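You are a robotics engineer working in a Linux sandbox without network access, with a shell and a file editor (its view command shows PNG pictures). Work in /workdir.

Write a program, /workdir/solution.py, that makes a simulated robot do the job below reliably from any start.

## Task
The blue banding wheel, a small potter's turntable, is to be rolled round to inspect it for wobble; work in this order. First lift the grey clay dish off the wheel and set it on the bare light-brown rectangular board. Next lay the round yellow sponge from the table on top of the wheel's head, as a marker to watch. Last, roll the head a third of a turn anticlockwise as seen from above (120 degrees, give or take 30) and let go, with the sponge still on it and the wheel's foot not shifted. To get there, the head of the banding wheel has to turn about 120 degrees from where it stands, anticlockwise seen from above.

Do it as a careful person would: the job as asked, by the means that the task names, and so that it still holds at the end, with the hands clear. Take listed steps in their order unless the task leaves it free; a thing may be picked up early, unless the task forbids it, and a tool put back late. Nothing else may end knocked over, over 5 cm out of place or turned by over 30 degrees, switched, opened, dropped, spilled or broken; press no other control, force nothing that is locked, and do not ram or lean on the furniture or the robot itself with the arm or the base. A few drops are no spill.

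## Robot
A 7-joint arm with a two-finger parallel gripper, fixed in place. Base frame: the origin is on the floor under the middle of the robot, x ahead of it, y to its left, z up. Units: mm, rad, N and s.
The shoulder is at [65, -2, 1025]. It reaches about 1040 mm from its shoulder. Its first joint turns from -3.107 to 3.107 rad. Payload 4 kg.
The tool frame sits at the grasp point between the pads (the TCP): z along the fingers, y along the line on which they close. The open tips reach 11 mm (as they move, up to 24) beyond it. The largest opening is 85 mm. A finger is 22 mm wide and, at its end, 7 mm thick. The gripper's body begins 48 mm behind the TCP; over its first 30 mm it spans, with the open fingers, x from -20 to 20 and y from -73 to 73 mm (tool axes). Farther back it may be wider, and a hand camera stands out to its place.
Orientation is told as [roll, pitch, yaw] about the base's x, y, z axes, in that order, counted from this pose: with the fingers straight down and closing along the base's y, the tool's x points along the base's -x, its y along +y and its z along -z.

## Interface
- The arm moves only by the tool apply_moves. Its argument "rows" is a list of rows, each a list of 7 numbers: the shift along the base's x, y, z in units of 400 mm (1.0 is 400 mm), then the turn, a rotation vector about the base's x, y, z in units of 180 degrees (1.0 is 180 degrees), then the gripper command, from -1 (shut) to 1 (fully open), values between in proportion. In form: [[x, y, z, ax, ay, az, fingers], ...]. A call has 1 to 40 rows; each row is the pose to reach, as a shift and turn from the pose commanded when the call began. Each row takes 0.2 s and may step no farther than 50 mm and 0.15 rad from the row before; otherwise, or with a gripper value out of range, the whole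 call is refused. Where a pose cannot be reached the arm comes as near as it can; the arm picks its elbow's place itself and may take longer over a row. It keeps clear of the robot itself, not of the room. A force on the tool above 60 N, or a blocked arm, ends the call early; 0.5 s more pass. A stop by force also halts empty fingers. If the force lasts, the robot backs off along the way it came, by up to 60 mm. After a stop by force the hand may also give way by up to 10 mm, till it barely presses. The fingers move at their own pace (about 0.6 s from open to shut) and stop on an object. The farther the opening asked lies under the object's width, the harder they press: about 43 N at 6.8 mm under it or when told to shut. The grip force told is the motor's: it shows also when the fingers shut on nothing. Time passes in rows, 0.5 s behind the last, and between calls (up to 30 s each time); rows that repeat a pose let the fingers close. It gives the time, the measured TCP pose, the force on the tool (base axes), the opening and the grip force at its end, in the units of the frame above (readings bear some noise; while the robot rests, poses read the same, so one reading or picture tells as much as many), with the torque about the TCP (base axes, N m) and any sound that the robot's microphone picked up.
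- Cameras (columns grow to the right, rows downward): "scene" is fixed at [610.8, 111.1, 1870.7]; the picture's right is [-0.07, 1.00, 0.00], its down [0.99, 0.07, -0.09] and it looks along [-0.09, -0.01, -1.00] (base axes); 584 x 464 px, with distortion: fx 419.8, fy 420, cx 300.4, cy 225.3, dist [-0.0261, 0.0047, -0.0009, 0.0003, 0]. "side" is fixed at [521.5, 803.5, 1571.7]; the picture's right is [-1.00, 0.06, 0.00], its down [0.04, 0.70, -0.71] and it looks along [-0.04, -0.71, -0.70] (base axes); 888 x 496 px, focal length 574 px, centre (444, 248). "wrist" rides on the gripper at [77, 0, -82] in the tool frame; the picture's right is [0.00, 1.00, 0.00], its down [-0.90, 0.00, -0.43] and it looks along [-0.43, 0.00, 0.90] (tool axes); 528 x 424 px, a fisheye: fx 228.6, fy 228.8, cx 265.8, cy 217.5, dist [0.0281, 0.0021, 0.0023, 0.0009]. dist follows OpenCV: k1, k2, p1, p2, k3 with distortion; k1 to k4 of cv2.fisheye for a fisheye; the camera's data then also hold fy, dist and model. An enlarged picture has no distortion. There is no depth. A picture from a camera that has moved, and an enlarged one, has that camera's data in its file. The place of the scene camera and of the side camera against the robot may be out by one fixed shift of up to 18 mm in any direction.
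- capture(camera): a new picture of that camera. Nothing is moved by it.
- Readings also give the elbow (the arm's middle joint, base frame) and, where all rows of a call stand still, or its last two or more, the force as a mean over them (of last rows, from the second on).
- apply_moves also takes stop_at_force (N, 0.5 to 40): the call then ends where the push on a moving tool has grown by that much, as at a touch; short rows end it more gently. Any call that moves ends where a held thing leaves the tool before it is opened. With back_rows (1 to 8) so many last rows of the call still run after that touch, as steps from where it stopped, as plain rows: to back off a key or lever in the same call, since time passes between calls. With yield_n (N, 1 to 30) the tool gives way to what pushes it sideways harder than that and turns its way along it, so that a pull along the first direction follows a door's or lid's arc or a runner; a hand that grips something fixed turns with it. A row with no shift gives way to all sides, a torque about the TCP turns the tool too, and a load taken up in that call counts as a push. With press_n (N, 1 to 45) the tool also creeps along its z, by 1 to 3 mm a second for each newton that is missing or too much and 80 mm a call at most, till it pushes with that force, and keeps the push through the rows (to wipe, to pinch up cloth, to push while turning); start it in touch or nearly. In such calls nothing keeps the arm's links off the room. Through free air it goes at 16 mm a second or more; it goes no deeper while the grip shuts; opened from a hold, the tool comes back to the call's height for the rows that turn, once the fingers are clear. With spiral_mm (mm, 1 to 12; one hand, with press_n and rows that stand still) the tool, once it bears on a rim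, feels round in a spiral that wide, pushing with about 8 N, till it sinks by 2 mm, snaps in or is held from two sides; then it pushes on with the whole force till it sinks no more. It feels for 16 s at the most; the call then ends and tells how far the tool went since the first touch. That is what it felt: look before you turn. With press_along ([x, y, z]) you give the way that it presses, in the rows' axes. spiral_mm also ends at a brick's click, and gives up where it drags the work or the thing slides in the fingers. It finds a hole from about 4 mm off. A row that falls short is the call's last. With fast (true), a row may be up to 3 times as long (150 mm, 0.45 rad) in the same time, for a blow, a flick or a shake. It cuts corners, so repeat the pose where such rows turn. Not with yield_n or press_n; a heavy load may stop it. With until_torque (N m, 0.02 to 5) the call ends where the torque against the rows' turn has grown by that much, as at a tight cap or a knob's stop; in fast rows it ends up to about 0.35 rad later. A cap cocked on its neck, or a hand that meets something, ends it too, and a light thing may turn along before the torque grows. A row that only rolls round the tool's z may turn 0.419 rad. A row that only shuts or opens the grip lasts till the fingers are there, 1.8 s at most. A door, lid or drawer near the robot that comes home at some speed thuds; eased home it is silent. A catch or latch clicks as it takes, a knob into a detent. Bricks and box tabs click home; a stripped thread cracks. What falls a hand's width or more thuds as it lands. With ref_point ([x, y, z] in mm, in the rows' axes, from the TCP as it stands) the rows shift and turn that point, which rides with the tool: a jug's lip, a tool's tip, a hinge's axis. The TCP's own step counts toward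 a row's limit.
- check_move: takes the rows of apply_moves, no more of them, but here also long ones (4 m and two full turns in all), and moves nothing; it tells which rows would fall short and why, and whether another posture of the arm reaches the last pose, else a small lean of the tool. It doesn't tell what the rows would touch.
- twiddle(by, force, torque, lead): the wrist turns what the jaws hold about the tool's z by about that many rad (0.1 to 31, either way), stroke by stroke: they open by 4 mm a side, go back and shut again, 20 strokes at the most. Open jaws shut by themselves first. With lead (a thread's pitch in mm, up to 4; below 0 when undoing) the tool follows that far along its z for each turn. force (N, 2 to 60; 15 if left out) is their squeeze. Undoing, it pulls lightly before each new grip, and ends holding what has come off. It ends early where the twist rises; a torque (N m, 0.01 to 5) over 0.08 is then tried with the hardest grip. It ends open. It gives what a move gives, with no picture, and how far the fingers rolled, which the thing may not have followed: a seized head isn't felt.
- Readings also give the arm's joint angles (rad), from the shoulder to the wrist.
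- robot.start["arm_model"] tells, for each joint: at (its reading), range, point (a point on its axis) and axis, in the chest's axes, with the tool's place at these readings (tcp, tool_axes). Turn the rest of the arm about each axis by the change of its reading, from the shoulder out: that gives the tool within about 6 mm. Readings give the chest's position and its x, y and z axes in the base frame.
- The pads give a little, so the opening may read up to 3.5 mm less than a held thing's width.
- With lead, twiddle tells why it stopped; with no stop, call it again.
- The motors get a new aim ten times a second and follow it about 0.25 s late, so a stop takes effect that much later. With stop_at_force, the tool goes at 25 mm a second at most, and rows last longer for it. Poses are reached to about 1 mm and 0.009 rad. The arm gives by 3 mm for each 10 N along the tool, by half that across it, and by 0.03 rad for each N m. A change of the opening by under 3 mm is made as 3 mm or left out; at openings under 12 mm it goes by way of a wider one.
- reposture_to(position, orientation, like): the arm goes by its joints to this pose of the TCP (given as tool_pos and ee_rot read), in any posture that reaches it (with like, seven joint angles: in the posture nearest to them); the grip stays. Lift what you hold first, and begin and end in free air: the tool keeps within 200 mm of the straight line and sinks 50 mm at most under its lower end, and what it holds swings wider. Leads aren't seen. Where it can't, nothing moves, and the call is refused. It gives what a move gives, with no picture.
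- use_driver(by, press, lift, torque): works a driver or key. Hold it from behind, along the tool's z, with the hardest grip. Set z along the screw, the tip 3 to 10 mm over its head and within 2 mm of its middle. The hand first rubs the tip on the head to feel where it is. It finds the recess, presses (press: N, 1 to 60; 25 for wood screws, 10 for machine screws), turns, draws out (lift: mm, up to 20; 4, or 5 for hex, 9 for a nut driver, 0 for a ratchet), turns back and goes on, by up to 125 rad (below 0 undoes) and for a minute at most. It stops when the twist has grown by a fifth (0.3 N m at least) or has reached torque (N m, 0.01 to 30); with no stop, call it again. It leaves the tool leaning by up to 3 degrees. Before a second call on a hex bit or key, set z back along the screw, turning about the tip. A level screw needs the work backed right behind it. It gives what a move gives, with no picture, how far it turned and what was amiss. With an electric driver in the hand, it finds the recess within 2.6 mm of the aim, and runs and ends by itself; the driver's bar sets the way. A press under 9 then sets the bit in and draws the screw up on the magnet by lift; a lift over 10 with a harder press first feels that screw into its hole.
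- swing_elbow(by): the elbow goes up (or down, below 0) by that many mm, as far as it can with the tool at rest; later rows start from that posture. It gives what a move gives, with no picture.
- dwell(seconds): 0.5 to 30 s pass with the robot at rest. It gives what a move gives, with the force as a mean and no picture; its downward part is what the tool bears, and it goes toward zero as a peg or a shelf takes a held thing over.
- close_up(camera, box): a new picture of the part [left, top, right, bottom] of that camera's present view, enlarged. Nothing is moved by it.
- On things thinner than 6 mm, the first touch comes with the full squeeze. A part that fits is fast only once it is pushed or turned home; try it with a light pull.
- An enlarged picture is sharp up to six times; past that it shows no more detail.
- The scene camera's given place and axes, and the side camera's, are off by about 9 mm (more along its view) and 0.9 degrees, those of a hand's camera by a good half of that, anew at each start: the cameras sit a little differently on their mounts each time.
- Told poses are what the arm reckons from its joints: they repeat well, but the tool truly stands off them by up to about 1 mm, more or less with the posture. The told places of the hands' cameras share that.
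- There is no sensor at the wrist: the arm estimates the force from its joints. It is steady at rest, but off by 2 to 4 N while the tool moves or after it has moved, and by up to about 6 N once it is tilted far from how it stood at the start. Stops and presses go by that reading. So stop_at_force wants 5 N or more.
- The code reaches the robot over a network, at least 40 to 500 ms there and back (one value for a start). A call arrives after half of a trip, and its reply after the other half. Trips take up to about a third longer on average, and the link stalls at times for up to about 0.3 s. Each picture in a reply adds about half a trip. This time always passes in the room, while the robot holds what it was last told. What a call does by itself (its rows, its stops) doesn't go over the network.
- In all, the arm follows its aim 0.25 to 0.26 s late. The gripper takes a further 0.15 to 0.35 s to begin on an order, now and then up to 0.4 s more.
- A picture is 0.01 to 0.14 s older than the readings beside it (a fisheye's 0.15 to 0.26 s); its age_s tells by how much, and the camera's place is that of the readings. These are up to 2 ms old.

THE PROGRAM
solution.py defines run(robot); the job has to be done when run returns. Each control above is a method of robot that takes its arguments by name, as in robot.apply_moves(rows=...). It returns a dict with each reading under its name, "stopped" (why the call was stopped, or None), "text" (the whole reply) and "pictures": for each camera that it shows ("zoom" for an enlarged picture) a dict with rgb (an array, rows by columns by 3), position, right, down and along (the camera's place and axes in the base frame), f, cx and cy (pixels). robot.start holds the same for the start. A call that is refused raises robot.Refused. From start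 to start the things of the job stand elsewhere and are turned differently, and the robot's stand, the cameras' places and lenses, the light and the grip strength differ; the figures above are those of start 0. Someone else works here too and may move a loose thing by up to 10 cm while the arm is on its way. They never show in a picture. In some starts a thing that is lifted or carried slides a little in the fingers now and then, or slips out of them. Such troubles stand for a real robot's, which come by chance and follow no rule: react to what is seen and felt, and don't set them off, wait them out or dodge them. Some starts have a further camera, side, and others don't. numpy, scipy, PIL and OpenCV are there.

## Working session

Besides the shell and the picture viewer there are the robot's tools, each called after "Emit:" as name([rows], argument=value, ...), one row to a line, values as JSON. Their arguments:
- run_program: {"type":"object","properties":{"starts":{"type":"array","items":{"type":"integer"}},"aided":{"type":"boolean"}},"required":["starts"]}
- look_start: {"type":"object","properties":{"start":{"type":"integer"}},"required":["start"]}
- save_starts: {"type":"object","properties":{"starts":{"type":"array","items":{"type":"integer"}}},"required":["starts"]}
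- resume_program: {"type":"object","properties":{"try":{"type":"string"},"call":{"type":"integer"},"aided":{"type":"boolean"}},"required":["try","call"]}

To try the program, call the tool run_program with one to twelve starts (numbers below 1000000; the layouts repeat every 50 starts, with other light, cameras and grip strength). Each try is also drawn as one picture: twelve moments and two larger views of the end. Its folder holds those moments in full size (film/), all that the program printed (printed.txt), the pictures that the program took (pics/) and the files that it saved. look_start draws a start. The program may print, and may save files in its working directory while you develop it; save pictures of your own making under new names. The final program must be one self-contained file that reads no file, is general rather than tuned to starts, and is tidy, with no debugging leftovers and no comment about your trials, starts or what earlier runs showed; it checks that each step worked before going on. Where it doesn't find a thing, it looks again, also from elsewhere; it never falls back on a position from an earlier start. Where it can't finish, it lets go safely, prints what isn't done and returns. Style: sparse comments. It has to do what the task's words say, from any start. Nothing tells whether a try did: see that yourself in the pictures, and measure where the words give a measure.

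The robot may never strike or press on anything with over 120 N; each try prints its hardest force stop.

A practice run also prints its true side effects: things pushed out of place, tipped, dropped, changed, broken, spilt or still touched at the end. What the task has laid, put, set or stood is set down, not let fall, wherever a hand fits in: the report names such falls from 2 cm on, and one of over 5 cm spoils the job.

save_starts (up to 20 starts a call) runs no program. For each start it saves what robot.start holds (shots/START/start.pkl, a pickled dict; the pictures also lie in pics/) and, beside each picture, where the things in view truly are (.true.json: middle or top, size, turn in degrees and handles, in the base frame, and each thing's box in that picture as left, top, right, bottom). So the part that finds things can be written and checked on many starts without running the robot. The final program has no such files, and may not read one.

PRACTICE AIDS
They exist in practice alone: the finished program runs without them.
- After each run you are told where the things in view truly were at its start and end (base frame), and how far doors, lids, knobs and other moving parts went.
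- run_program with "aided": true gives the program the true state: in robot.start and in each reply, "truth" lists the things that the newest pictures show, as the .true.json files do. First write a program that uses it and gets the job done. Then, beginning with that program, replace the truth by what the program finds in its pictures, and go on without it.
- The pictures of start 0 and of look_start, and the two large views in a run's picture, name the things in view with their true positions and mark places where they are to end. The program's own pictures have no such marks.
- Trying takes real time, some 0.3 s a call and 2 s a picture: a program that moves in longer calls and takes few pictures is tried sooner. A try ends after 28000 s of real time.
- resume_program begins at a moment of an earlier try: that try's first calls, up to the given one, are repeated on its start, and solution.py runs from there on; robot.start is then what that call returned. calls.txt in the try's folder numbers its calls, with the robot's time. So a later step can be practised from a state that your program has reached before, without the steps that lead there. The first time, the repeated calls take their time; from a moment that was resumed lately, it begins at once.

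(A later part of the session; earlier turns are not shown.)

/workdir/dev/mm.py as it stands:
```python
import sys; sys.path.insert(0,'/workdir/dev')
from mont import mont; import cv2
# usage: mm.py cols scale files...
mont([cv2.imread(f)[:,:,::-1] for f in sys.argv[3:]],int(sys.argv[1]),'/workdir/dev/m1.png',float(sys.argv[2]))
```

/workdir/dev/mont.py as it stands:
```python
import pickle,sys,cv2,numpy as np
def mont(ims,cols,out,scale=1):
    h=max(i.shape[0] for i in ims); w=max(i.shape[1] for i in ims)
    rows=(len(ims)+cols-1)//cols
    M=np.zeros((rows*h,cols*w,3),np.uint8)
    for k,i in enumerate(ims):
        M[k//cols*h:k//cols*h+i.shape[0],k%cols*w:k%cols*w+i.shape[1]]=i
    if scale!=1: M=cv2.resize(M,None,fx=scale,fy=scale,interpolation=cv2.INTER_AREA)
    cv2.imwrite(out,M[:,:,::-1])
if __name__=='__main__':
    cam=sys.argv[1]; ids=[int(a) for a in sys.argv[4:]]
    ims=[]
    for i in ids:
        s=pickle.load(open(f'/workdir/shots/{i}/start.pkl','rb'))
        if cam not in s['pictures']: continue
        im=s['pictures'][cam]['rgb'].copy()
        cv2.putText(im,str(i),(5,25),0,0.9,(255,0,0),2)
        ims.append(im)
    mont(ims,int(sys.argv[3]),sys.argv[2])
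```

View /workdir/dev/m1.png

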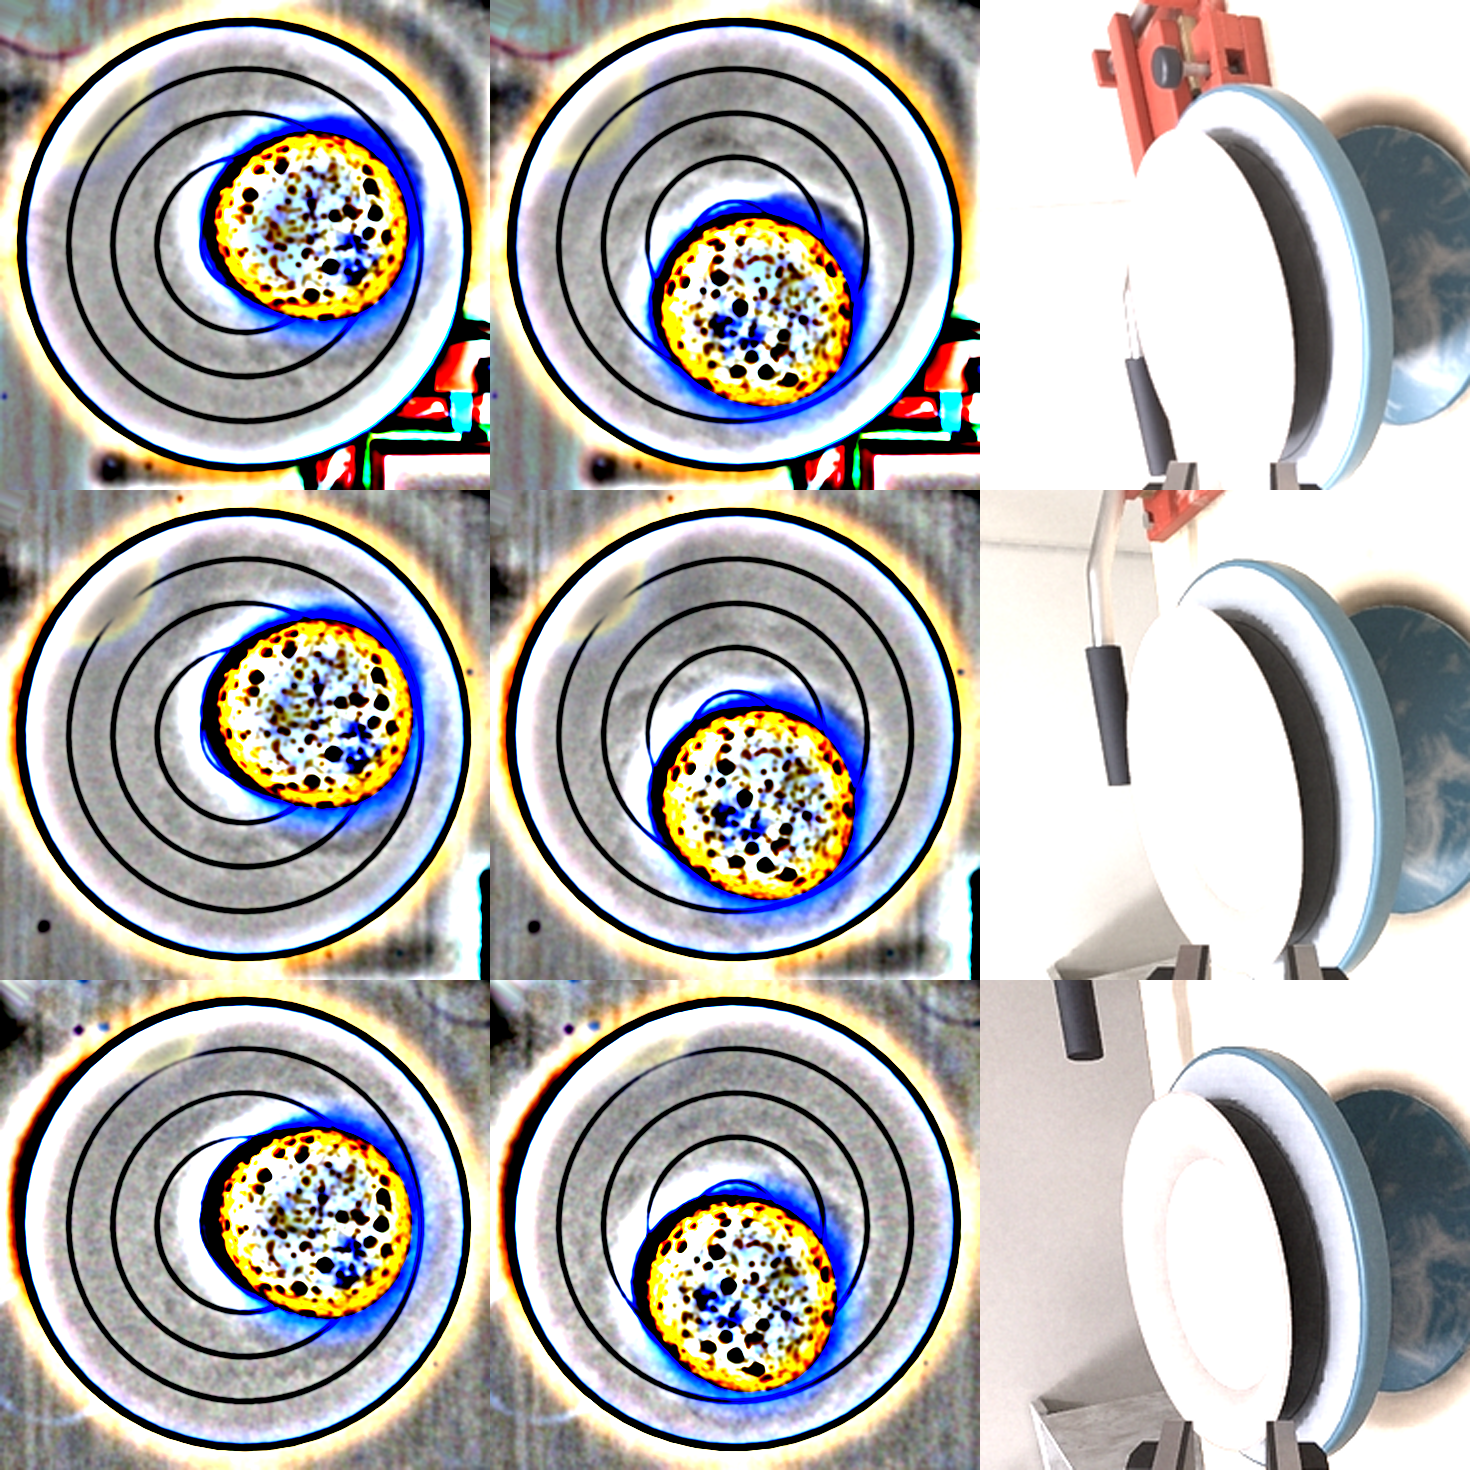

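```bash
cd /workdir/runs; for s in 5 8 11; do echo == $s; grep -A22 "TRUTH v3" 005_start$s/printed.txt | cut -c1-175 | sed 's/ rot \[[^]]*\]//; s/ q \[.*//' | sed -n '4,18p'; done; cd 007_start18;  grep -v "fit_ring\|close_up\|T rolling\|T lever\|T lifting\|T banding\|T round\|T clay scrap\|T spare\|T paper\|T head" log.txt | awk '/^73 /,/^106 /' | cut -c1-170 | sed 's/ q \[[^]]*\]//'
```

```text
== 5
go t 29.8 pos [710.2, 228.3, 912.2] F [-1.6, -0.9, 2.3] T [0.5, -0.12, 0.03] gap 4.6 36.5
   TRUTH g1 [725.0, 317.0, 894.0] 2 [442.0, 58.0, 783.0] [831.0, -120.0, 798.0] [725.0, 315.0, 871.0] 0.3
go t 31.8 pos [709.4, 227.7, 945.2] F [-0.2, -1.9, -2.2] T [-0.12, 0.0, -0.07] gap 4.2 37.1
   TRUTH g2 [724.0, 314.0, 919.0] 7 [442.0, 58.0, 783.0] [831.0, -120.0, 798.0] [725.0, 315.0, 871.0] 1.4
   TRUTH sc1 [724.0, 314.0, 919.0] 7 [442.0, 58.0, 783.0] [831.0, -120.0, 798.0] [725.0, 315.0, 871.0] 1.4
go t 36.8 pos [441.9, -30.6, 946.5] F [-1.3, -3.1, -3.4] T [0.05, -0.08, 0.07] gap 4.9 37.3
   TRUTH g3 [441.0, 60.0, 901.0] 19 [442.0, 58.0, 783.0] [831.0, -120.0, 798.0] [725.0, 315.0, 871.0] 1.4
   TRUTH sc2 [441.0, 60.0, 901.0] 19 [442.0, 58.0, 783.0] [831.0, -120.0, 798.0] [725.0, 315.0, 871.0] 1.4
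go t 39.3 pos [442.2, -30.1, 843.3] F [-0.6, -2.7, -2.3] T [0.47, -0.07, -0.14] gap 4.2 36.9
   TRUTH g4 [440.0, 64.0, 808.0] 11 [442.0, 58.0, 783.0] [831.0, -120.0, 798.0] [725.0, 315.0, 871.0] 1.4
go t 42.3 pos [442.1, -31.2, 819.0] F [-0.2, -1.9, 1.2] T [0.2, 0.16, -0.04] gap 4.6 36.9
   TRUTH g5 [440.0, 66.0, 799.0] 0 [442.0, 58.0, 783.0] [831.0, -120.0, 798.0] [725.0, 315.0, 871.0] 1.4
go t 44.9 pos [442.1, -31.2, 819.2] F [-0.2, 0.1, 0.6] T [-0.11, 0.0, -0.02] gap 16.0 0.1
   TRUTH g6 [440.0, 66.0, 799.0] 0 [442.0, 58.0, 783.0] [831.0, -120.0, 798.0] [725.0, 315.0, 871.0] 1.4
go t 47.0 pos [442.0, -69.5, 842.9] F [-1.7, -2.1, -0.1] T [0.14, 0.1, -0.1] gap 16.0 0.0
== 8
go t 31.6 pos [798.9, 180.9, 912.1] F [0.6, 3.1, 3.7] T [-0.07, -0.12, 0.09] gap 5.6 27.2
   TRUTH g1 [830.0, 267.0, 893.0] 2 [443.0, -39.0, 783.0] [831.0, -170.0, 798.0] [829.0, 265.0, 871.0] -0.4
go t 33.3 pos [798.4, 181.5, 944.8] F [-1.4, 0.3, 0.0] T [-0.34, 0.15, -0.23] gap 4.7 25.7
   TRUTH g2 [829.0, 266.0, 917.0] 8 [443.0, -39.0, 783.0] [831.0, -170.0, 798.0] [829.0, 265.0, 871.0] -0.6
   TRUTH sc1 [829.0, 266.0, 917.0] 8 [443.0, -39.0, 783.0] [831.0, -170.0, 798.0] [829.0, 265.0, 871.0] -0.6
go t 39.1 pos [442.2, -126.9, 946.0] F [1.3, 1.6, -1.9] T [-0.27, 0.18, 0.19] gap 4.7 25.7
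   TRUTH g3 [441.0, -36.0, 920.0] 8 [443.0, -39.0, 783.0] [831.0, -170.0, 798.0] [829.0, 265.0, 871.0] -0.6
   TRUTH sc2 [441.0, -36.0, 920.0] 8 [443.0, -39.0, 783.0] [831.0, -170.0, 798.0] [829.0, 265.0, 871.0] -0.6
go t 41.5 pos [443.5, -127.0, 843.2] F [-0.4, 1.1, -1.9] T [-0.15, -0.03, -0.05] gap 4.0 24.9
   TRUTH g4 [440.0, -34.0, 812.0] 9 [443.0, -39.0, 783.0] [831.0, -170.0, 798.0] [829.0, 265.0, 871.0] -0.6
go t 44.1 pos [443.4, -128.1, 823.1] F [-2.5, 1.1, 2.0] T [0.0, -0.22, -0.2] gap 4.3 25.8
   TRUTH g5 [440.0, -33.0, 802.0] 3 [443.0, -39.0, 783.0] [831.0, -170.0, 798.0] [829.0, 265.0, 871.0] -0.6
go t 46.3 pos [443.2, -128.1, 822.2] F [0.4, 1.8, 1.6] T [-0.34, 0.11, 0.07] gap 16.1 0.2
   TRUTH g6 [440.0, -34.0, 799.0] 0 [443.0, -39.0, 783.0] [831.0, -170.0, 798.0] [829.0, 265.0, 871.0] -0.6
go t 48.2 pos [443.2, -167.0, 846.8] F [-0.7, 1.5, 2.6] T [-0.34, -0.08, -0.04] gap 16.1 0.0
== 11
go t 34.5 pos [795.3, 282.3, 913.9] F [-1.0, 0.0, 3.0] T [0.51, -0.05, -0.1] gap 5.1 40.5
   TRUTH g1 [826.0, 367.0, 894.0] 3 [484.0, 114.0, 783.0] [831.0, -70.0, 798.0] [825.0, 365.0, 871.0] 0.1
go t 36.6 pos [794.9, 281.4, 942.8] F [-2.9, -1.8, -3.4] T [0.14, 0.0, -0.38] gap 4.8 40.7
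   TRUTH g2 [825.0, 365.0, 917.0] 8 [484.0, 114.0, 783.0] [831.0, -70.0, 798.0] [825.0, 365.0, 871.0] 0.3
   TRUTH sc1 [825.0, 365.0, 917.0] 8 [484.0, 114.0, 783.0] [831.0, -70.0, 798.0] [825.0, 365.0, 871.0] 0.3
go t 42.4 pos [483.1, 24.9, 947.2] F [-0.7, -2.0, -3.4] T [0.1, 0.27, -0.02] gap 4.8 40.5
   TRUTH g3 [484.0, 114.0, 923.0] 7 [484.0, 114.0, 783.0] [831.0, -70.0, 798.0] [825.0, 365.0, 871.0] 0.3
   TRUTH sc2 [484.0, 114.0, 923.0] 7 [484.0, 114.0, 783.0] [831.0, -70.0, 798.0] [825.0, 365.0, 871.0] 0.3
go t 45.4 pos [484.5, 26.1, 842.4] F [0.4, -1.2, -3.2] T [-0.03, 0.39, 0.13] gap 3.9 40.1
   TRUTH g4 [481.0, 119.0, 814.0] 8 [484.0, 114.0, 783.0] [831.0, -70.0, 798.0] [825.0, 365.0, 871.0] 0.3
go t 48.6 pos [484.5, 25.0, 820.9] F [-0.5, -1.5, -0.5] T [0.59, 0.17, 0.01] gap 4.5 40.0
   TRUTH g5 [481.0, 120.0, 801.0] 3 [484.0, 114.0, 783.0] [831.0, -70.0, 798.0] [825.0, 365.0, 871.0] 0.3
go t 51.4 pos [484.8, 25.8, 820.1] F [-0.9, -2.3, -1.0] T [0.24, 0.28, 0.03] gap 15.9 0.0
   TRUTH g6 [481.0, 119.0, 799.0] 0 [484.0, 114.0, 783.0] [831.0, -70.0, 798.0] [825.0, 365.0, 871.0] 0.3
go t 53.7 pos [484.1, -13.3, 844.4] F [0.2, -1.3, -0.3] T [0.06, 0.43, 0.08] gap 15.9 0.0
73 apply_moves 3 {} t 126.6 [615.6, 15.2, 808.8] [-1.024, 0.0, 2.988] F [1.4, 0.1, 0.4] gap 18.0 0.0   
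74 apply_moves 6 {} t 128.4 [609.4, -23.2, 832.6] [-1.024, 0.0, 2.988] F [0.7, 0.3, 0.2] gap 18.0 0.0   
75 apply_moves 7 {} t 130.4 [608.9, -22.7, 998.4] [-1.023, 0.0, 2.988] F [1.4, 0.6, -0.3] gap 18.0 0.1   
76 apply_moves 3 {} t 132.4 [609.0, -22.8, 998.1] [-1.025, 0.0, 2.988] F [1.3, 0.6, -0.3] gap 85.1 0.1   
77 reposture_to 0 {} t 133.9 [600.3, -81.5, 998.7] [-0.701, 0.002, 2.995] F [1.2, -0.2, 1.6] gap 85.1 0.1   
78 capture {'camera': 'wrist'}
       T clay dish [715.0, 109.0, 792.0] 0
    search_rings -> (0.66, [718.06, 107.25, 778.73])
       T clay dish [715.0, 109.0, 792.0] 0
    ** inspect_dish -> ([716.77, 106.94, 778.73], View)
    search_board -> (0.74, [430.5, 138.69, 785.73], 2.72)
    ** dish_azimuth -> 1.42
80 reposture_to 0 {} t 137.5 [695.0, -38.9, 998.6] [-1.03, -0.002, 2.995] F [0.4, 1.0, -0.3] gap 85.1 0.0   
81 apply_moves 6 {} t 139.3 [694.5, -38.3, 859.8] [-1.03, 0.0, 2.989] F [-0.1, -0.9, 1.3] gap 18.5 0.0   
82 capture {'camera': 'wrist'}
       T clay dish [715.0, 109.0, 792.0] 0
    search_rings -> (0.67, [716.77, 108.94, 778.73])
83 apply_moves 2 {} t 140.5 [699.5, -5.2, 824.2] [-1.03, 0.0, 2.989] F [0.8, -0.7, 0.7] gap 18.5 0.1   
84 apply_moves 6 {'stop_at_force': 8} t 142.6 [704.5, 20.4, 809.0] [-1.029, 0.0, 2.998] F [1.0, 0.1, 0.2] gap 18.5 0.0   
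85 apply_moves 3 {} t 144.2 [704.7, 21.1, 811.1] [-1.046, 0.002, 3.001] F [0.2, 0.5, 2.3] gap 5.3 43.0   
    ** pick_dish -> True
86 apply_moves 14 {} t 147.5 [705.1, 20.9, 942.2] [-1.033, 0.0, 2.996] F [0.7, 0.1, -2.3] gap 4.8 42.5   
87 apply_moves 16 {} t 151.3 [416.9, 52.5, 943.6] [-1.024, 0.002, 2.995] F [1.1, 1.1, -1.9] gap 5.3 43.0   
88 capture {'camera': 'wrist'}
       T clay dish [429.0, 146.0, 915.0] 8
    search_board -> (0.70, [422.5, 138.69, 785.73], 2.72)
89 apply_moves 9 {} t 155.1 [409.0, 52.5, 840.9] [-1.03, -0.002, 2.988] F [1.7, -0.9, -1.8] gap 5.3 42.9   
90 apply_moves 11 {'stop_at_force': 14} t 157.8 [410.4, 51.9, 816.5] [-1.049, 0.005, 2.995] F [1.1, 0.2, 3.8] gap 5.3 42.6 
    ** carry_dish -> [422.5, 138.69, 785.73]
91 apply_moves 3 {} t 160.3 [410.2, 51.9, 816.5] [-1.052, 0.009, 2.995] F [0.7, -0.4, 0.3] gap 18.0 0.0   
92 apply_moves 6 {} t 162.1 [404.3, 13.4, 837.7] [-1.033, 0.002, 2.995] F [0.2, 0.5, 1.1] gap 18.0 0.1   
93 apply_moves 7 {} t 164.1 [403.9, 13.5, 998.3] [-1.031, 0.002, 2.995] F [1.0, 0.9, 1.7] gap 18.0 0.1   
94 apply_moves 3 {} t 166.1 [404.4, 13.3, 998.6] [-1.033, 0.002, 2.995] F [1.3, 0.7, 1.5] gap 85.1 0.1   
95 reposture_to 0 {} t 167.9 [395.6, -38.7, 999.1] [-0.698, 0.004, 2.991] F [1.1, 0.1, 0.7] gap 85.1 0.1   
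96 capture {'camera': 'wrist'}
       T clay dish [423.0, 148.0, 799.0] 0
    search_rings -> (0.71, [424.5, 146.69, 785.73])
       T clay dish [423.0, 148.0, 799.0] 0
    ** inspect_dish -> ([424.32, 146.16, 785.73], View)
    search_board -> (0.82, [426.5, 138.69, 785.73], 2.72)
98 capture {'camera': 'scene'}
       T clay dish [423.0, 148.0, 799.0] 0
    search_sponge -> ([844.41, -78.55, 796.73], 74.40)
99 reposture_to 0 {} t 173.3 [703.8, -65.5, 998.7] [0.0, 0.611, 3.046] F [0.2, -0.9, 0.2] gap 85.1 0.1   
100 capture {'camera': 'wrist'}
       T clay dish [423.0, 148.0, 799.0] 0
    search_sponge -> ([834.29, -72.11, 796.73], 75.54)
    ** sponge_in -> [834.29, -72.11, 796.73]
101 reposture_to 0 {} t 175.9 [783.5, -81.1, 998.7] [-0.002, 0.696, -2.969] F [0.9, -0.1, -0.1] gap 85.1 0.1   
102 apply_moves 6 {} t 177.7 [784.3, -81.7, 858.4] [-0.002, 0.698, -2.969] F [0.7, -1.0, 1.6] gap 85.1 0.0   
103 capture {'camera': 'wrist'}
       T clay dish [423.0, 148.0, 799.0] 0
    search_sponge -> ([833.64, -71.74, 796.73], 77.31)
104 apply_moves 10 {'stop_at_force': 8} t 181.5 [829.0, -71.4, 804.6] [0.002, 0.704, -2.958] F [-0.8, 0.7, 1.1] gap 85.1 0.1 q [-0.35, 1.02, -0.31, 1.32, -0.14, 0.17, 0.5
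105 apply_moves 3 {} t 183.3 [828.8, -71.7, 805.1] [0.002, 0.704, -2.96] F [-1.4, 0.8, 2.1] gap 51.3 5.8   
    ** pick_sponge -> True
106 apply_moves 10 {} t 185.9 [828.7, -72.5, 948.3] [0.002, 0.704, -2.96] F [0.6, -0.7, 0.3] gap 51.3 5.9   
```

```bash
cd /workdir/dev; python3 mm.py 3 1 ../runs/005_start8/my_g2.png ../runs/005_start8/my_g3.png ../runs/005_start8/my_g4.png ../runs/005_start11/my_g2.png ../runs/005_start11/my_g3.png ../runs/005_start11/my_g4.png; ls ../runs/007_start18/pics | head -50 | tr '\n' ' '
```

```text
000_scene.json 000_scene.png 000_side.json 000_side.png 000_wrist.json 000_wrist.png 002_scene.json 002_scene.png 005_wrist.json 005_wrist.png 006_zoom.json 006_zoom.png 009_wrist.json 009_wrist.png 010_zoom.json 010_zoom.png 013_wrist.json 013_wrist.png 014_zoom.json 014_zoom.png 016_wrist.json 016_wrist.png 017_zoom.json 017_zoom.png 018_scene.json 018_scene.png 019_side.json 019_side.png 023_wrist.json 023_wrist.png 024_zoom.json 024_zoom.png 027_wrist.json 027_wrist.png 039_wrist.json 039_wrist.png 040_scene.json 040_scene.png 042_wrist.json 042_wrist.png 043_zoom.json 043_zoom.png 047_wrist.json 047_wrist.png 060_scene.json 060_scene.png 062_wrist.json 062_wrist.png 063_zoom.json 063_zoom.png 
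```

View /workdir/dev/m1.png

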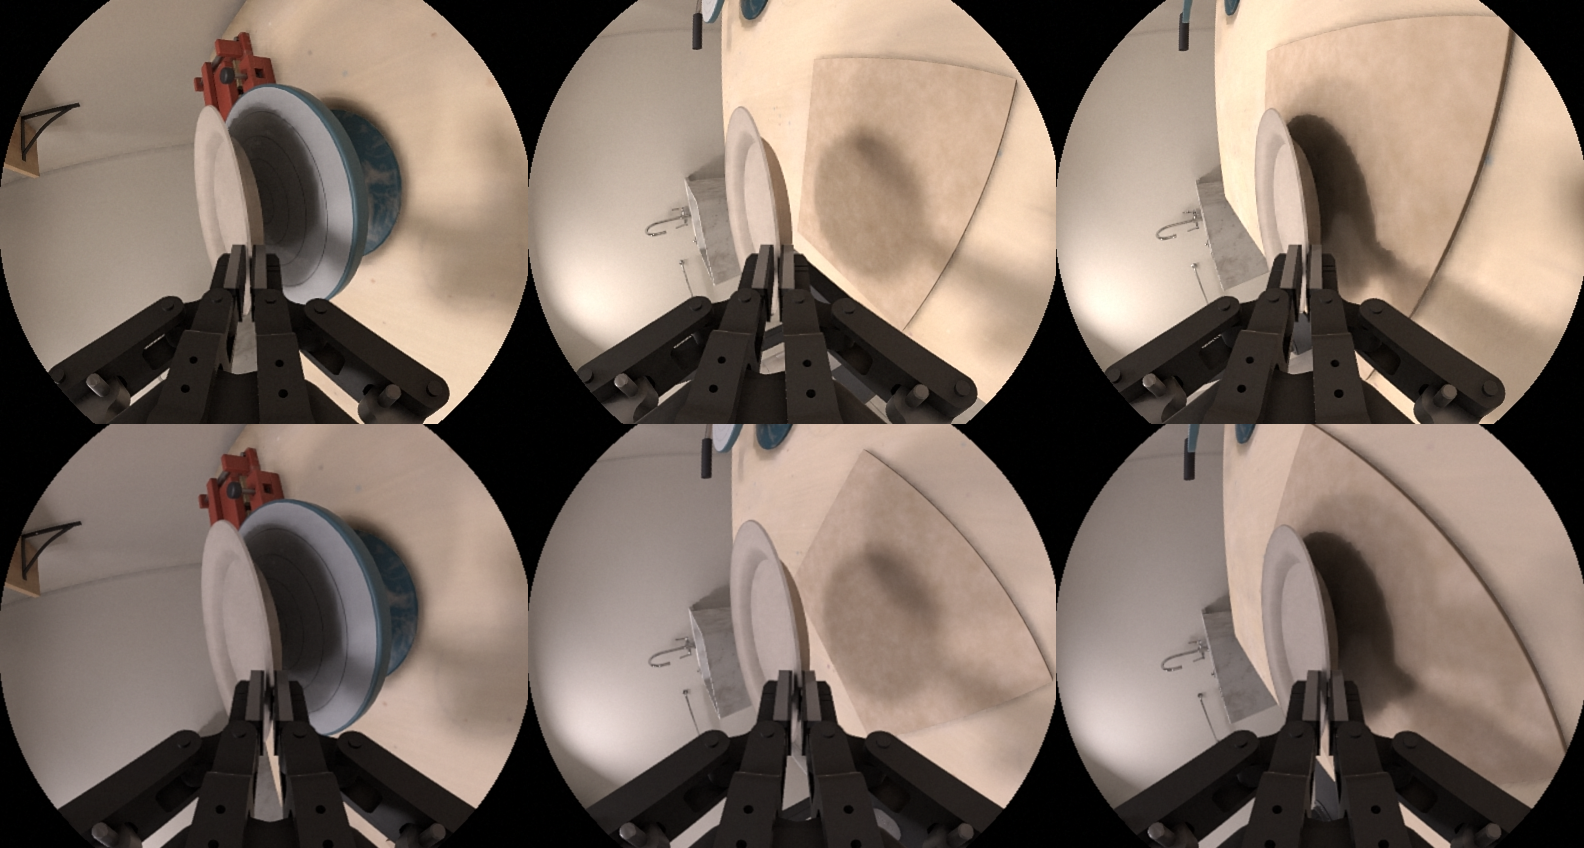

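```bash
cd /workdir/dev; ls; cat build.sh; wc -l head.py view.py rings.py kin.py arm.py job.py devlog.py; cat head.py view.py rings.py
```

```text
arm.py
build.sh
data.py
devlog.py
fix.pkl
head.py
job.py
kin.py
lib0.py
m1.png
m2.png
m3.png
mm.py
mont.py
o0.txt
o1.txt
obs.pkl
rings.py
t1.py
t10.py
t11.py
t12.py
t13.py
t2.py
t3.py
t4.py
t5.py
t6.py
t7.py
t8.py
t9.py
t_kin.py
view.py
#!/bin/bash
cd /workdir/dev
(cat head.py view.py rings.py; printf '\n\n'; cat kin.py arm.py job.py; [ "$1" = dev ] && cat devlog.py) > ../solution.py
python3 -m py_compile ../solution.py; rm -rf ../__pycache__; wc -l ../solution.py
   60 head.py
   80 view.py
  132 rings.py
   45 kin.py
   64 arm.py
  415 job.py
   42 devlog.py
  838 total
"""Clear the banding wheel, lay the sponge on it and roll its head a third of a turn."""
from itertools import chain

import cv2
import numpy as np
from scipy import ndimage
from scipy.optimize import least_squares
from scipy.spatial.transform import Rotation as Rot

rad = np.radians
UP = np.array([0.0, 0.0, 1.0])
DOWN_POSE = np.diag([-1.0, 1.0, -1.0])

# Sizes of the things, mm.
HEAD_R, HEAD_FACE_R, WHEEL_H = 102.0, 99.2, 100.0
DISH_R, DISH_RIM_H, DISH_FLOOR_R, DISH_FLOOR_H = 85.0, 20.5, 57.0, 5.35
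BOARD_HALF, BOARD_H = np.array([140.0, 120.0, 0.0]), 7.0
SPONGE_WIDTH, SPONGE_MID_H = 76.3, 18.0

TURN = rad(120)
MARKER_R, ROLLING_R = 26.0, 78.0
OPEN = 85.0
ATTEMPTS = 6


class Failed(Exception):
    pass


def radial(angle):
    angle = np.asarray(angle, float)
    return np.stack([np.cos(angle), np.sin(angle), 0 * angle], -1)


def bearing(v):
    return np.arctan2(v[1], v[0])


def wrap(angle):
    return (angle + np.pi) % (2 * np.pi) - np.pi


def apart(a, b):
    return np.hypot(a[..., 0] - b[..., 0], a[..., 1] - b[..., 1])


def at_height(p, z):
    return np.array([p[0], p[1], z])


def eased(count):
    return (1 - np.cos(np.pi * np.arange(1, count + 1) / count)) / 2


def hand(azimuth, pitch, roll=0.0):
    """Tool axes with the fingers pointing along azimuth, pitch below level; roll 0 has the camera on top."""
    z = radial(azimuth) * np.cos(pitch) - UP * np.sin(pitch)
    x = radial(azimuth) * np.sin(pitch) + UP * np.cos(pitch)
    return np.stack([x, np.cross(z, x), z], 1) @ Rot.from_rotvec(roll * UP).as_matrix()


class View:
    """A picture with its camera. fix is the camera's true offset in its own axes (mm, rad)."""

    def __init__(self, picture, fix=np.zeros(6)):
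        self.picture = picture
        self.log = np.log(picture["rgb"].astype(np.float32) + 8)
        self.focal = np.array([picture["f"], picture.get("fy", picture["f"])])
        self.middle = np.array([picture["cx"], picture["cy"]])
        self.dist = np.array(picture.get("dist", np.zeros(5)), float)
        self.fisheye = picture.get("model") == "fisheye"
        self.told = Rot.from_matrix([picture["right"], picture["down"], picture["along"]]).as_matrix()
        self.correct(fix)

    def correct(self, fix):
        self.position = np.array(self.picture["position"]) + fix[:3] @ self.told
        self.axes = Rot.from_rotvec(fix[3:]).as_matrix() @ self.told

    def project(self, points):
        x, y, z = np.moveaxis((points - self.position) @ self.axes.T, -1, 0)
        k = self.dist
        if self.fisheye:
            r = np.hypot(x, y) + 1e-9
            t = np.arctan2(r, z)
            scale = t * np.polyval([*k[3::-1], 1], t * t) / r
            u, v, seen = x * scale, y * scale, t < 1.15
        else:
            u, v = x / np.maximum(z, 1), y / np.maximum(z, 1)
            r2 = u * u + v * v
            scale, seen = np.polyval([k[4], k[1], k[0], 1], r2), (z > 1) & (r2 < 4)
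            u, v = (u * scale + 2 * k[2] * u * v + k[3] * (r2 + 2 * u * u),
                    v * scale + 2 * k[3] * u * v + k[2] * (r2 + 2 * v * v))
        return np.where(seen[..., None], np.stack([u, v], -1) * self.focal + self.middle, -1e4)

    def rays(self, pixels):
        """Directions through pixels, in the camera's axes."""
        flat = ((pixels - self.middle) / self.focal).reshape(-1, 1, 2)
        undistort = cv2.fisheye.undistortPoints if self.fisheye else cv2.undistortPoints
        flat = undistort(flat, np.eye(3), self.dist).reshape(-1, 2)
        return np.c_[flat, np.ones(len(flat))]

    def on_plane(self, rays, z):
        rays = rays @ self.axes
        return self.position + rays * ((z - self.position[2]) / rays[:, 2:])

    def sample(self, pixels, blur=0.7):
        """Log colours at a grid of pixels, and which of them lie in the picture."""
        pixels = pixels.astype(np.float32)
        inside = ((pixels > 1) & (pixels < np.array(self.log.shape[1::-1]) - 2)).all(-1)
        image = cv2.GaussianBlur(self.log, (0, 0), blur)
        return cv2.remap(image, pixels, None, cv2.INTER_LINEAR, borderMode=cv2.BORDER_REPLICATE), inside

    def plan(self, centre, half, step):
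        """The level plane through centre as seen from above: log colours, validity, points."""
        span = np.arange(-half, half + step / 2, step)
        points = centre + np.stack([*np.meshgrid(span, span), np.zeros((len(span),) * 2)], -1)
        pixels_per_step = self.focal[0] * step / np.linalg.norm(centre - self.position)
        return *self.sample(self.project(points), max(0.6, 0.45 * pixels_per_step)), points

    def edges(self, points, outward, channel, reach, least):
        """The steepest outward fall of a colour channel within reach px of an outline's points.

        Gives the rays through the edges and the px per mm across them."""
        at = self.project(points)
        tangent = self.project(points + np.cross(UP, outward)) - at
        normal = tangent[:, ::-1] * [1, -1] / (np.linalg.norm(tangent, axis=1, keepdims=True) + 1e-9)
        scale = ((self.project(points + outward) - at) * normal).sum(1)
        normal *= np.sign(scale)[:, None]
        offsets = np.arange(-reach - 1, reach + 1.01, 0.5)
        colours, inside = self.sample(at[:, None] + offsets[:, None] * normal[:, None])
        profile = colours @ channel
        fall = profile[:, :-2] - profile[:, 2:]
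        peak = fall[:, 1:-1].argmax(1) + 1
        before, top, after = (fall[np.arange(len(at)), peak + i] for i in (-1, 0, 1))
        good = np.flatnonzero(inside.all(1) & (top > least) & (top >= before) & (top >= after))
        shift = offsets[peak + 1] + 0.25 * (before - after) / np.minimum(before - 2 * top + after, -1e-6)
        if not len(good):
            return np.zeros((0, 3)), np.zeros(0)
        return self.rays((at + shift[:, None] * normal)[good]), np.abs(scale[good])


RED, GREEN, BLUE = np.eye(3)
GREY = np.ones(3) / 3
# A ring: radius, height, the channel that falls outward across it, the size of a clear fall.
HEAD_FACE = (HEAD_FACE_R, 0.0, RED, 0.08)
HEAD_SIDE = (HEAD_R, -4.0, BLUE - RED, 0.06)
DISH_FLOOR = (DISH_FLOOR_R, DISH_FLOOR_H, GREY, 0.015)
DISH_RIM_ON_HEAD = (DISH_R, DISH_RIM_H, RED - BLUE, 0.02)
DISH_RIM_ON_WOOD = (DISH_R, DISH_RIM_H, BLUE - RED, 0.03)


def falls(colours, valid, channel, clear):
    """The direction in which a channel falls, at a length that levels off at 1."""
    image = (colours @ channel).astype(np.float32)
    gx, gy = (-cv2.Sobel(image, cv2.CV_32F, *d) / 8 for d in ((1, 0), (0, 1)))
    weight = cv2.erode(valid.astype(np.uint8), np.ones((3, 3))) / (np.hypot(gx, gy) + clear / 2)
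    return (gx * weight).astype(np.float32), (gy * weight).astype(np.float32)


def correlate(field, points, outward, step):
    """At each place, how well a field of falls agrees with an outline around it."""
    half = int(np.abs(points[:, :2]).max() / step) + 2
    cols, rows = (np.rint(points[:, :2] / step).astype(int) + half).T
    score = 0
    for part, along in zip(field, outward.T):
        kernel = np.zeros((2 * half + 1,) * 2, np.float32)
        np.add.at(kernel, (rows, cols), along / len(points))
        score = score + cv2.filter2D(part, -1, kernel, borderType=cv2.BORDER_CONSTANT)
    return score


def peak(score, points, near, span):
    score = np.where(np.linalg.norm(points[..., :2] - near[:2], axis=-1) > span, -1, score)
    at = np.unravel_index(score.argmax(), score.shape)
    return score[at], points[at]


def search_rings(view, rings, near, span, step, rises=(0,)):
    """The best score and place for concentric rings within span of near."""
    outward = radial(np.linspace(0, 2 * np.pi, 240, endpoint=False))
    found = []
    for rise in rises:
        score = 0
        for r, h, channel, clear in rings:
            colours, valid, points = view.plan(near + (rise + h) * UP, span + HEAD_R + 10, step)
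            score = score + correlate(falls(colours, valid, channel, clear), r * outward, outward, step)
        found.append(peak(score / len(rings), points - h * UP, near, span))
    return max(found, key=lambda f: f[0])


def ring_misfit(view, ring, rays, scale, centre):
    points = view.on_plane(rays, centre[2] + ring[1])
    return (np.linalg.norm(points[:, :2] - centre[:2], axis=1) - ring[0]) * scale


def fit_ring(view, ring, guess, free=2):
    """Refine a ring's x, y (and z, if 3 are free). Gives the share that fits, centre, edges."""
    outward = radial(np.linspace(0, 2 * np.pi, 120, endpoint=False))
    centre = guess
    for reach in (5, 3, 2):
        edges = view.edges(centre + ring[0] * outward + ring[1] * UP, outward, ring[2], reach, ring[3] / 2)
        if len(edges[0]) < 20:
            return 0.0, guess, edges
        fit = least_squares(lambda x: ring_misfit(view, ring, *edges, np.r_[x, guess[free:]]), centre[:free],
                            bounds=(guess[:free] - 15, guess[:free] + 15), loss="cauchy", f_scale=reach / 5)
        centre = np.r_[fit.x, guess[free:]]
    close = np.abs(fit.fun) < 1.0
    return close.sum() / len(outward), centre, [part[close] for part in edges]


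def search_board(view, near, span, step=4):
    """The best score, centre and yaw for the board, a little redder and darker than the table."""
    colours, valid, points = view.plan(near, span + 200, step)
    colours = cv2.GaussianBlur(colours, (0, 0), 0.8)
    field = falls(colours, valid & (colours @ (RED - GREEN) < 0.3), RED - GREEN, 0.004)
    smooth = cv2.GaussianBlur(colours, (0, 0), 0.8)
    normals = np.repeat(radial(np.arange(4) * np.pi / 2), 70, 0)
    along = np.tile(np.linspace(-0.95, 0.95, 70), 4)[:, None] * np.cross(UP, normals)
    found = []
    for yaw in rad(np.arange(0, 180, 2)):
        turn = Rot.from_rotvec(yaw * UP)
        outline, outward = turn.apply((normals + along) * BOARD_HALF), turn.apply(normals)
        score = correlate(field, outline, outward, step)
        for _ in range(2):
            sharpness, centre = peak(score, points, near, span)
            score[np.linalg.norm(points - centre, axis=-1) < 40] = -1
            cells = (centre + outline + np.array([-12, 12])[:, None, None] * outward - points[0, 0]) / step
            inner, outer = cv2.remap(smooth, np.float32(cells[..., :2]), None, cv2.INTER_LINEAR)
            redder, lighter = (inner - outer) @ (RED - GREEN), (inner - outer) @ GREY
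            alike = (lighter > -0.35) & (lighter < 0.1) & (redder > -0.02) & (redder < 0.14)
            contrast = np.mean(alike * np.clip(redder / 0.008 - 1, -1, 1))
            found.append(((2 * sharpness + contrast) / 3, centre, yaw))
    return max(found, key=lambda f: f[0])


def search_sponge(view, near, span, step):
    """The centre and width of a round yellow patch of the sponge's size on near's level, or None."""
    colours, valid, points = view.plan(near, span + 60, step)
    yellowness = cv2.GaussianBlur(colours @ (GREEN - BLUE), (0, 0), 1.5 / step)
    for least in (0.42, 0.5, 0.34):
        yellow = valid & (yellowness > least) & (colours @ (RED - GREEN) < 0.7 * yellowness)
        labels, count = ndimage.label(ndimage.binary_fill_holes(ndimage.binary_opening(yellow, iterations=2)))
        found = []
        for label in range(1, count + 1):
            patch = points[labels == label]
            narrow, wide = 4 * np.sqrt(np.abs(np.linalg.eigvalsh(np.cov(patch[:, :2].T))))
            solid = len(patch) * step ** 2 > 0.9 * np.pi / 4 * narrow * wide
            if solid and 45 < narrow < 130 and wide < 1.9 * narrow:
                found.append((patch.mean(0), narrow, abs(narrow - SPONGE_WIDTH) + (wide - narrow) / 2))
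        if found:
            return min(found, key=lambda f: f[2])[:2]
    return None


def clutter(view, spots):
    """From 0 to 1, how much lies on a patch of the table."""
    colours, valid, points = view.plan(spots.mean(0), 90, 3)
    edges = np.hypot(*falls(colours, valid, GREY, 0.1)) ** 2
    cols, rows = np.rint((spots - points[0, 0])[:, :2] / 3).astype(int).T
    return min(1.0, 4 * edges[rows, cols].mean())


def calibrate(sights, wheel):
    """The hand camera's offset, the wheel's top and the misfit (px), from (view, ring, edges) sights."""
    def misfit(x):
        parts = [x[:6] / [4, 4, 8, 0.008, 0.008, 0.008]]
        for view, ring, edges in sights:
            view.correct(x[:6])
            parts.append(ring_misfit(view, ring, *edges, x[6:9] if ring is HEAD_FACE else x[[9, 10, 8]]))
        return np.concatenate(parts + [(x[9:] - x[6:8]) / 100])
    fit = least_squares(misfit, np.r_[np.zeros(6), wheel, wheel[:2]], loss="soft_l1", x_scale="jac")
    return fit.x[:6], fit.x[6:9], fit.fun.std()
```

```bash
cd /workdir/dev; cat kin.py arm.py devlog.py
```

```text
class Kinematics:
    def __init__(self, start):
        model = start["arm_model"]
        chest, axes = np.array(start["chest position"]), np.array(start["chest axes"])
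        self.at = np.array(model["at"])
        self.low, self.high = np.array(model["range"]).T
        self.points = np.array(model["point"]) @ axes + chest
        self.axes = np.array(model["axis"]) @ axes
        self.tcp = np.array(model["tcp"]) @ axes + chest
        self.tool = Rot.from_matrix((np.array(model["tool_axes"]) @ axes).T).as_matrix()
        self.shoulder = self.points[1]

    def forward(self, q):
        turns = Rot.from_rotvec(self.axes * (q - self.at)[:, None]).as_matrix()
        R, t, points, axes = np.eye(3), np.zeros(3), [], []
        for point, axis, turn in zip(self.points, self.axes, turns):
            points.append(R @ point + t)
            axes.append(R @ axis)
            t = t + R @ (point - turn @ point)
            R = R @ turn
        return R @ self.tcp + t, R @ self.tool, np.array(points), np.array(axes)

    def solve(self, p, R, seed=None):
        """Joint angles with the elbow up, or None."""
        if seed is None:
            wrist = p - 310 * R[:, 2] - self.shoulder
            found = [self.solve(p, R, np.array([np.arctan2(wrist[1], wrist[0]), 0.6, 0, 1.6, 0, bend, 0]))
                     for bend in (-0.6, 0.6)]
            return max((q for q in found if q is not None), key=self.ease, default=None)
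        q = np.array(seed, float)
        for step in range(60):
            tcp, tool, points, axes = self.forward(q)
            error = np.r_[(p - tcp) / 300, Rot.from_matrix(R @ tool.T).as_rotvec()]
            if step > 5 and np.abs(error).max() < 2e-3:
                return q
            J = np.vstack([np.cross(axes, tcp - points).T / 300, axes.T])
            inverse = J.T @ np.linalg.inv(J @ J.T + 1e-3 * np.eye(6))
            relax = -q * np.array([0, 0, 0.3, 0, 0.1, 0, 0]) * (step < 20)
            change = inverse @ (error - J @ relax) + relax
            q = np.clip(q + change * min(1, 0.4 / (np.abs(change).max() + 1e-9)), self.low, self.high)
        return None

    def ease(self, q):
        """How far the posture keeps from joint limits and a stretched elbow, in rad."""
        return min(np.min(q - self.low), np.min(self.high - q), q[3] - 0.25, 0.5) - 0.05 * (abs(q[2]) + abs(q[4]))


class Arm:
    def __init__(self, robot):
        self.robot, self.last = robot, robot.start
        self.kinematics = Kinematics(robot.start)
        self.gap = OPEN

    @property
    def position(self):
        return np.array(self.last["tool_pos"], float)

    @property
    def rotation(self):
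        return Rot.from_euler("xyz", self.last["ee_rot"]).as_matrix() @ DOWN_POSE

    def follow(self, shifts, turns=None, **options):
        turns = 0 * shifts if turns is None else turns
        rows = np.c_[shifts / 400, turns / np.pi, np.full(len(shifts), 2 * self.gap / OPEN - 1)]
        self.last = self.robot.apply_moves(rows=rows.tolist(), **options)
        return not self.last["stopped"]

    def move(self, p, R=None, step=40, **options):
        """Go in a straight line; tells whether the tool arrived."""
        shift = p - self.position
        turn = np.zeros(3) if R is None else Rot.from_matrix(R @ self.rotation.T).as_rotvec()
        rows = np.pi / 2 * max(np.linalg.norm(shift) / step, np.linalg.norm(turn) / 0.14)
        share = eased(int(min(rows + 1, 40)))[:, None]
        return self.follow(share * shift, share * turn, **options) and np.linalg.norm(p - self.position) < 8

    def grip(self, gap):
        self.gap = gap
        self.follow(np.zeros((3, 3)))

    def rise(self, z):
        if self.position[2] < z - 10:
            self.move(at_height(self.position, z))

    def travel(self, p, R, clear):
        """Go to a pose, keeping the tool at the height clear or above on the way."""
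        self.rise(clear)
        over = at_height(p, max(p[2], clear))
        posture = self.kinematics.solve(over, R)
        if posture is None:
            raise Failed("a pose is out of reach")
        try:
            self.last = self.robot.reposture_to(position=over.tolist(), like=posture.tolist(),
                                                orientation=Rot.from_matrix(R @ DOWN_POSE).as_euler("xyz").tolist())
        except self.robot.Refused:
            self.move(over, R)
        return np.linalg.norm(p - self.position) < 4 or self.move(p, R)

    def easiest(self, options):
        """Of (cost, poses) options, the poses of a cheap one that the arm reaches with ease, or None."""
        best, top = None, -np.inf
        for cost, poses in sorted(options, key=lambda option: option[0]):
            score = 0.3 - cost
            for p, R in poses:
                if score > top:
                    posture = self.kinematics.solve(p, R)
                    score = -np.inf if posture is None else min(score, self.kinematics.ease(posture) - cost)
            if score > top:
                best, top = poses, score
        return best


# ---- development log (not part of the final program)
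_run = run
def _short(x):
    if isinstance(x, View): return 'View'
    if isinstance(x, (tuple, list)): return '(' + ', '.join(_short(i) for i in x[:6]) + ')'
    if isinstance(x, np.ndarray): return str(np.round(x, 2).tolist()) if x.size <= 7 else f'arr{x.shape}'
    if isinstance(x, (float, np.floating)): return f'{x:.2f}'
    return str(x)[:30]
def run(robot):
    import traceback, pickle
    log = open('log.txt', 'w')
    def say(*a): print(*a, file=log, flush=True)
    def trace(f, name):
        def g(*a, **k):
            r = f(*a, **k); say('   ', name, '->', _short(r)); return r
        return g
    for n in ('search_rings', 'fit_ring', 'search_board', 'search_sponge', 'calibrate'):
        globals()[n] = trace(globals()[n], n)
    for n in ('measure_wheel', 'inspect_dish', 'dish_azimuth', 'pick_dish', 'carry_dish', 'sponge_in', 'pick_sponge', 'carry_sponge', 'roll_head', 'wheel_in'):
        setattr(Job, n, trace(getattr(Job, n), '** ' + n))
    class Proxy:
        start, Refused, count = robot.start, robot.Refused, 0
        def __getattr__(self, name):
            def call(**k):
                try: r = getattr(robot, name)(**k)
                except robot.Refused as e:
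                    say('REFUSED', name, e); print('REFUSED', name, str(e)[:150]); raise
                Proxy.count += 1
                if name in ('capture', 'close_up'):
                    say(Proxy.count, name, k); pickle.dump(list(r['pictures'].values())[0], open(f'p{Proxy.count:03d}.pkl', 'wb'))
                    for t in r.get('truth', []): say('       T', t['name'], t.get('centre', t.get('top')), t.get('tilt', t.get('now', '')))
                else:
                    say(Proxy.count, name, len(k.get('rows', [])), {a: b for a, b in k.items() if a not in ('rows', 'like', 'position', 'orientation')}, 't', r['t'], r['tool_pos'], r['ee_rot'], 'F', r['ft_force'], 'gap', r['finger_gap'], r['finger_force'], 'q', np.round(r['joint angles'], 2).tolist(), r['stopped'] or '', [a for a in r if 'reach' in a] or '', r.get('sound') or '')
                    if r['stopped'] and 'stop_at_force' not in k: print('STOP', Proxy.count, r['stopped'][:100])
                return r
            return call
    try: _run(Proxy())
    except Exception:
        traceback.print_exc()
    print('calls', Proxy.count)
```

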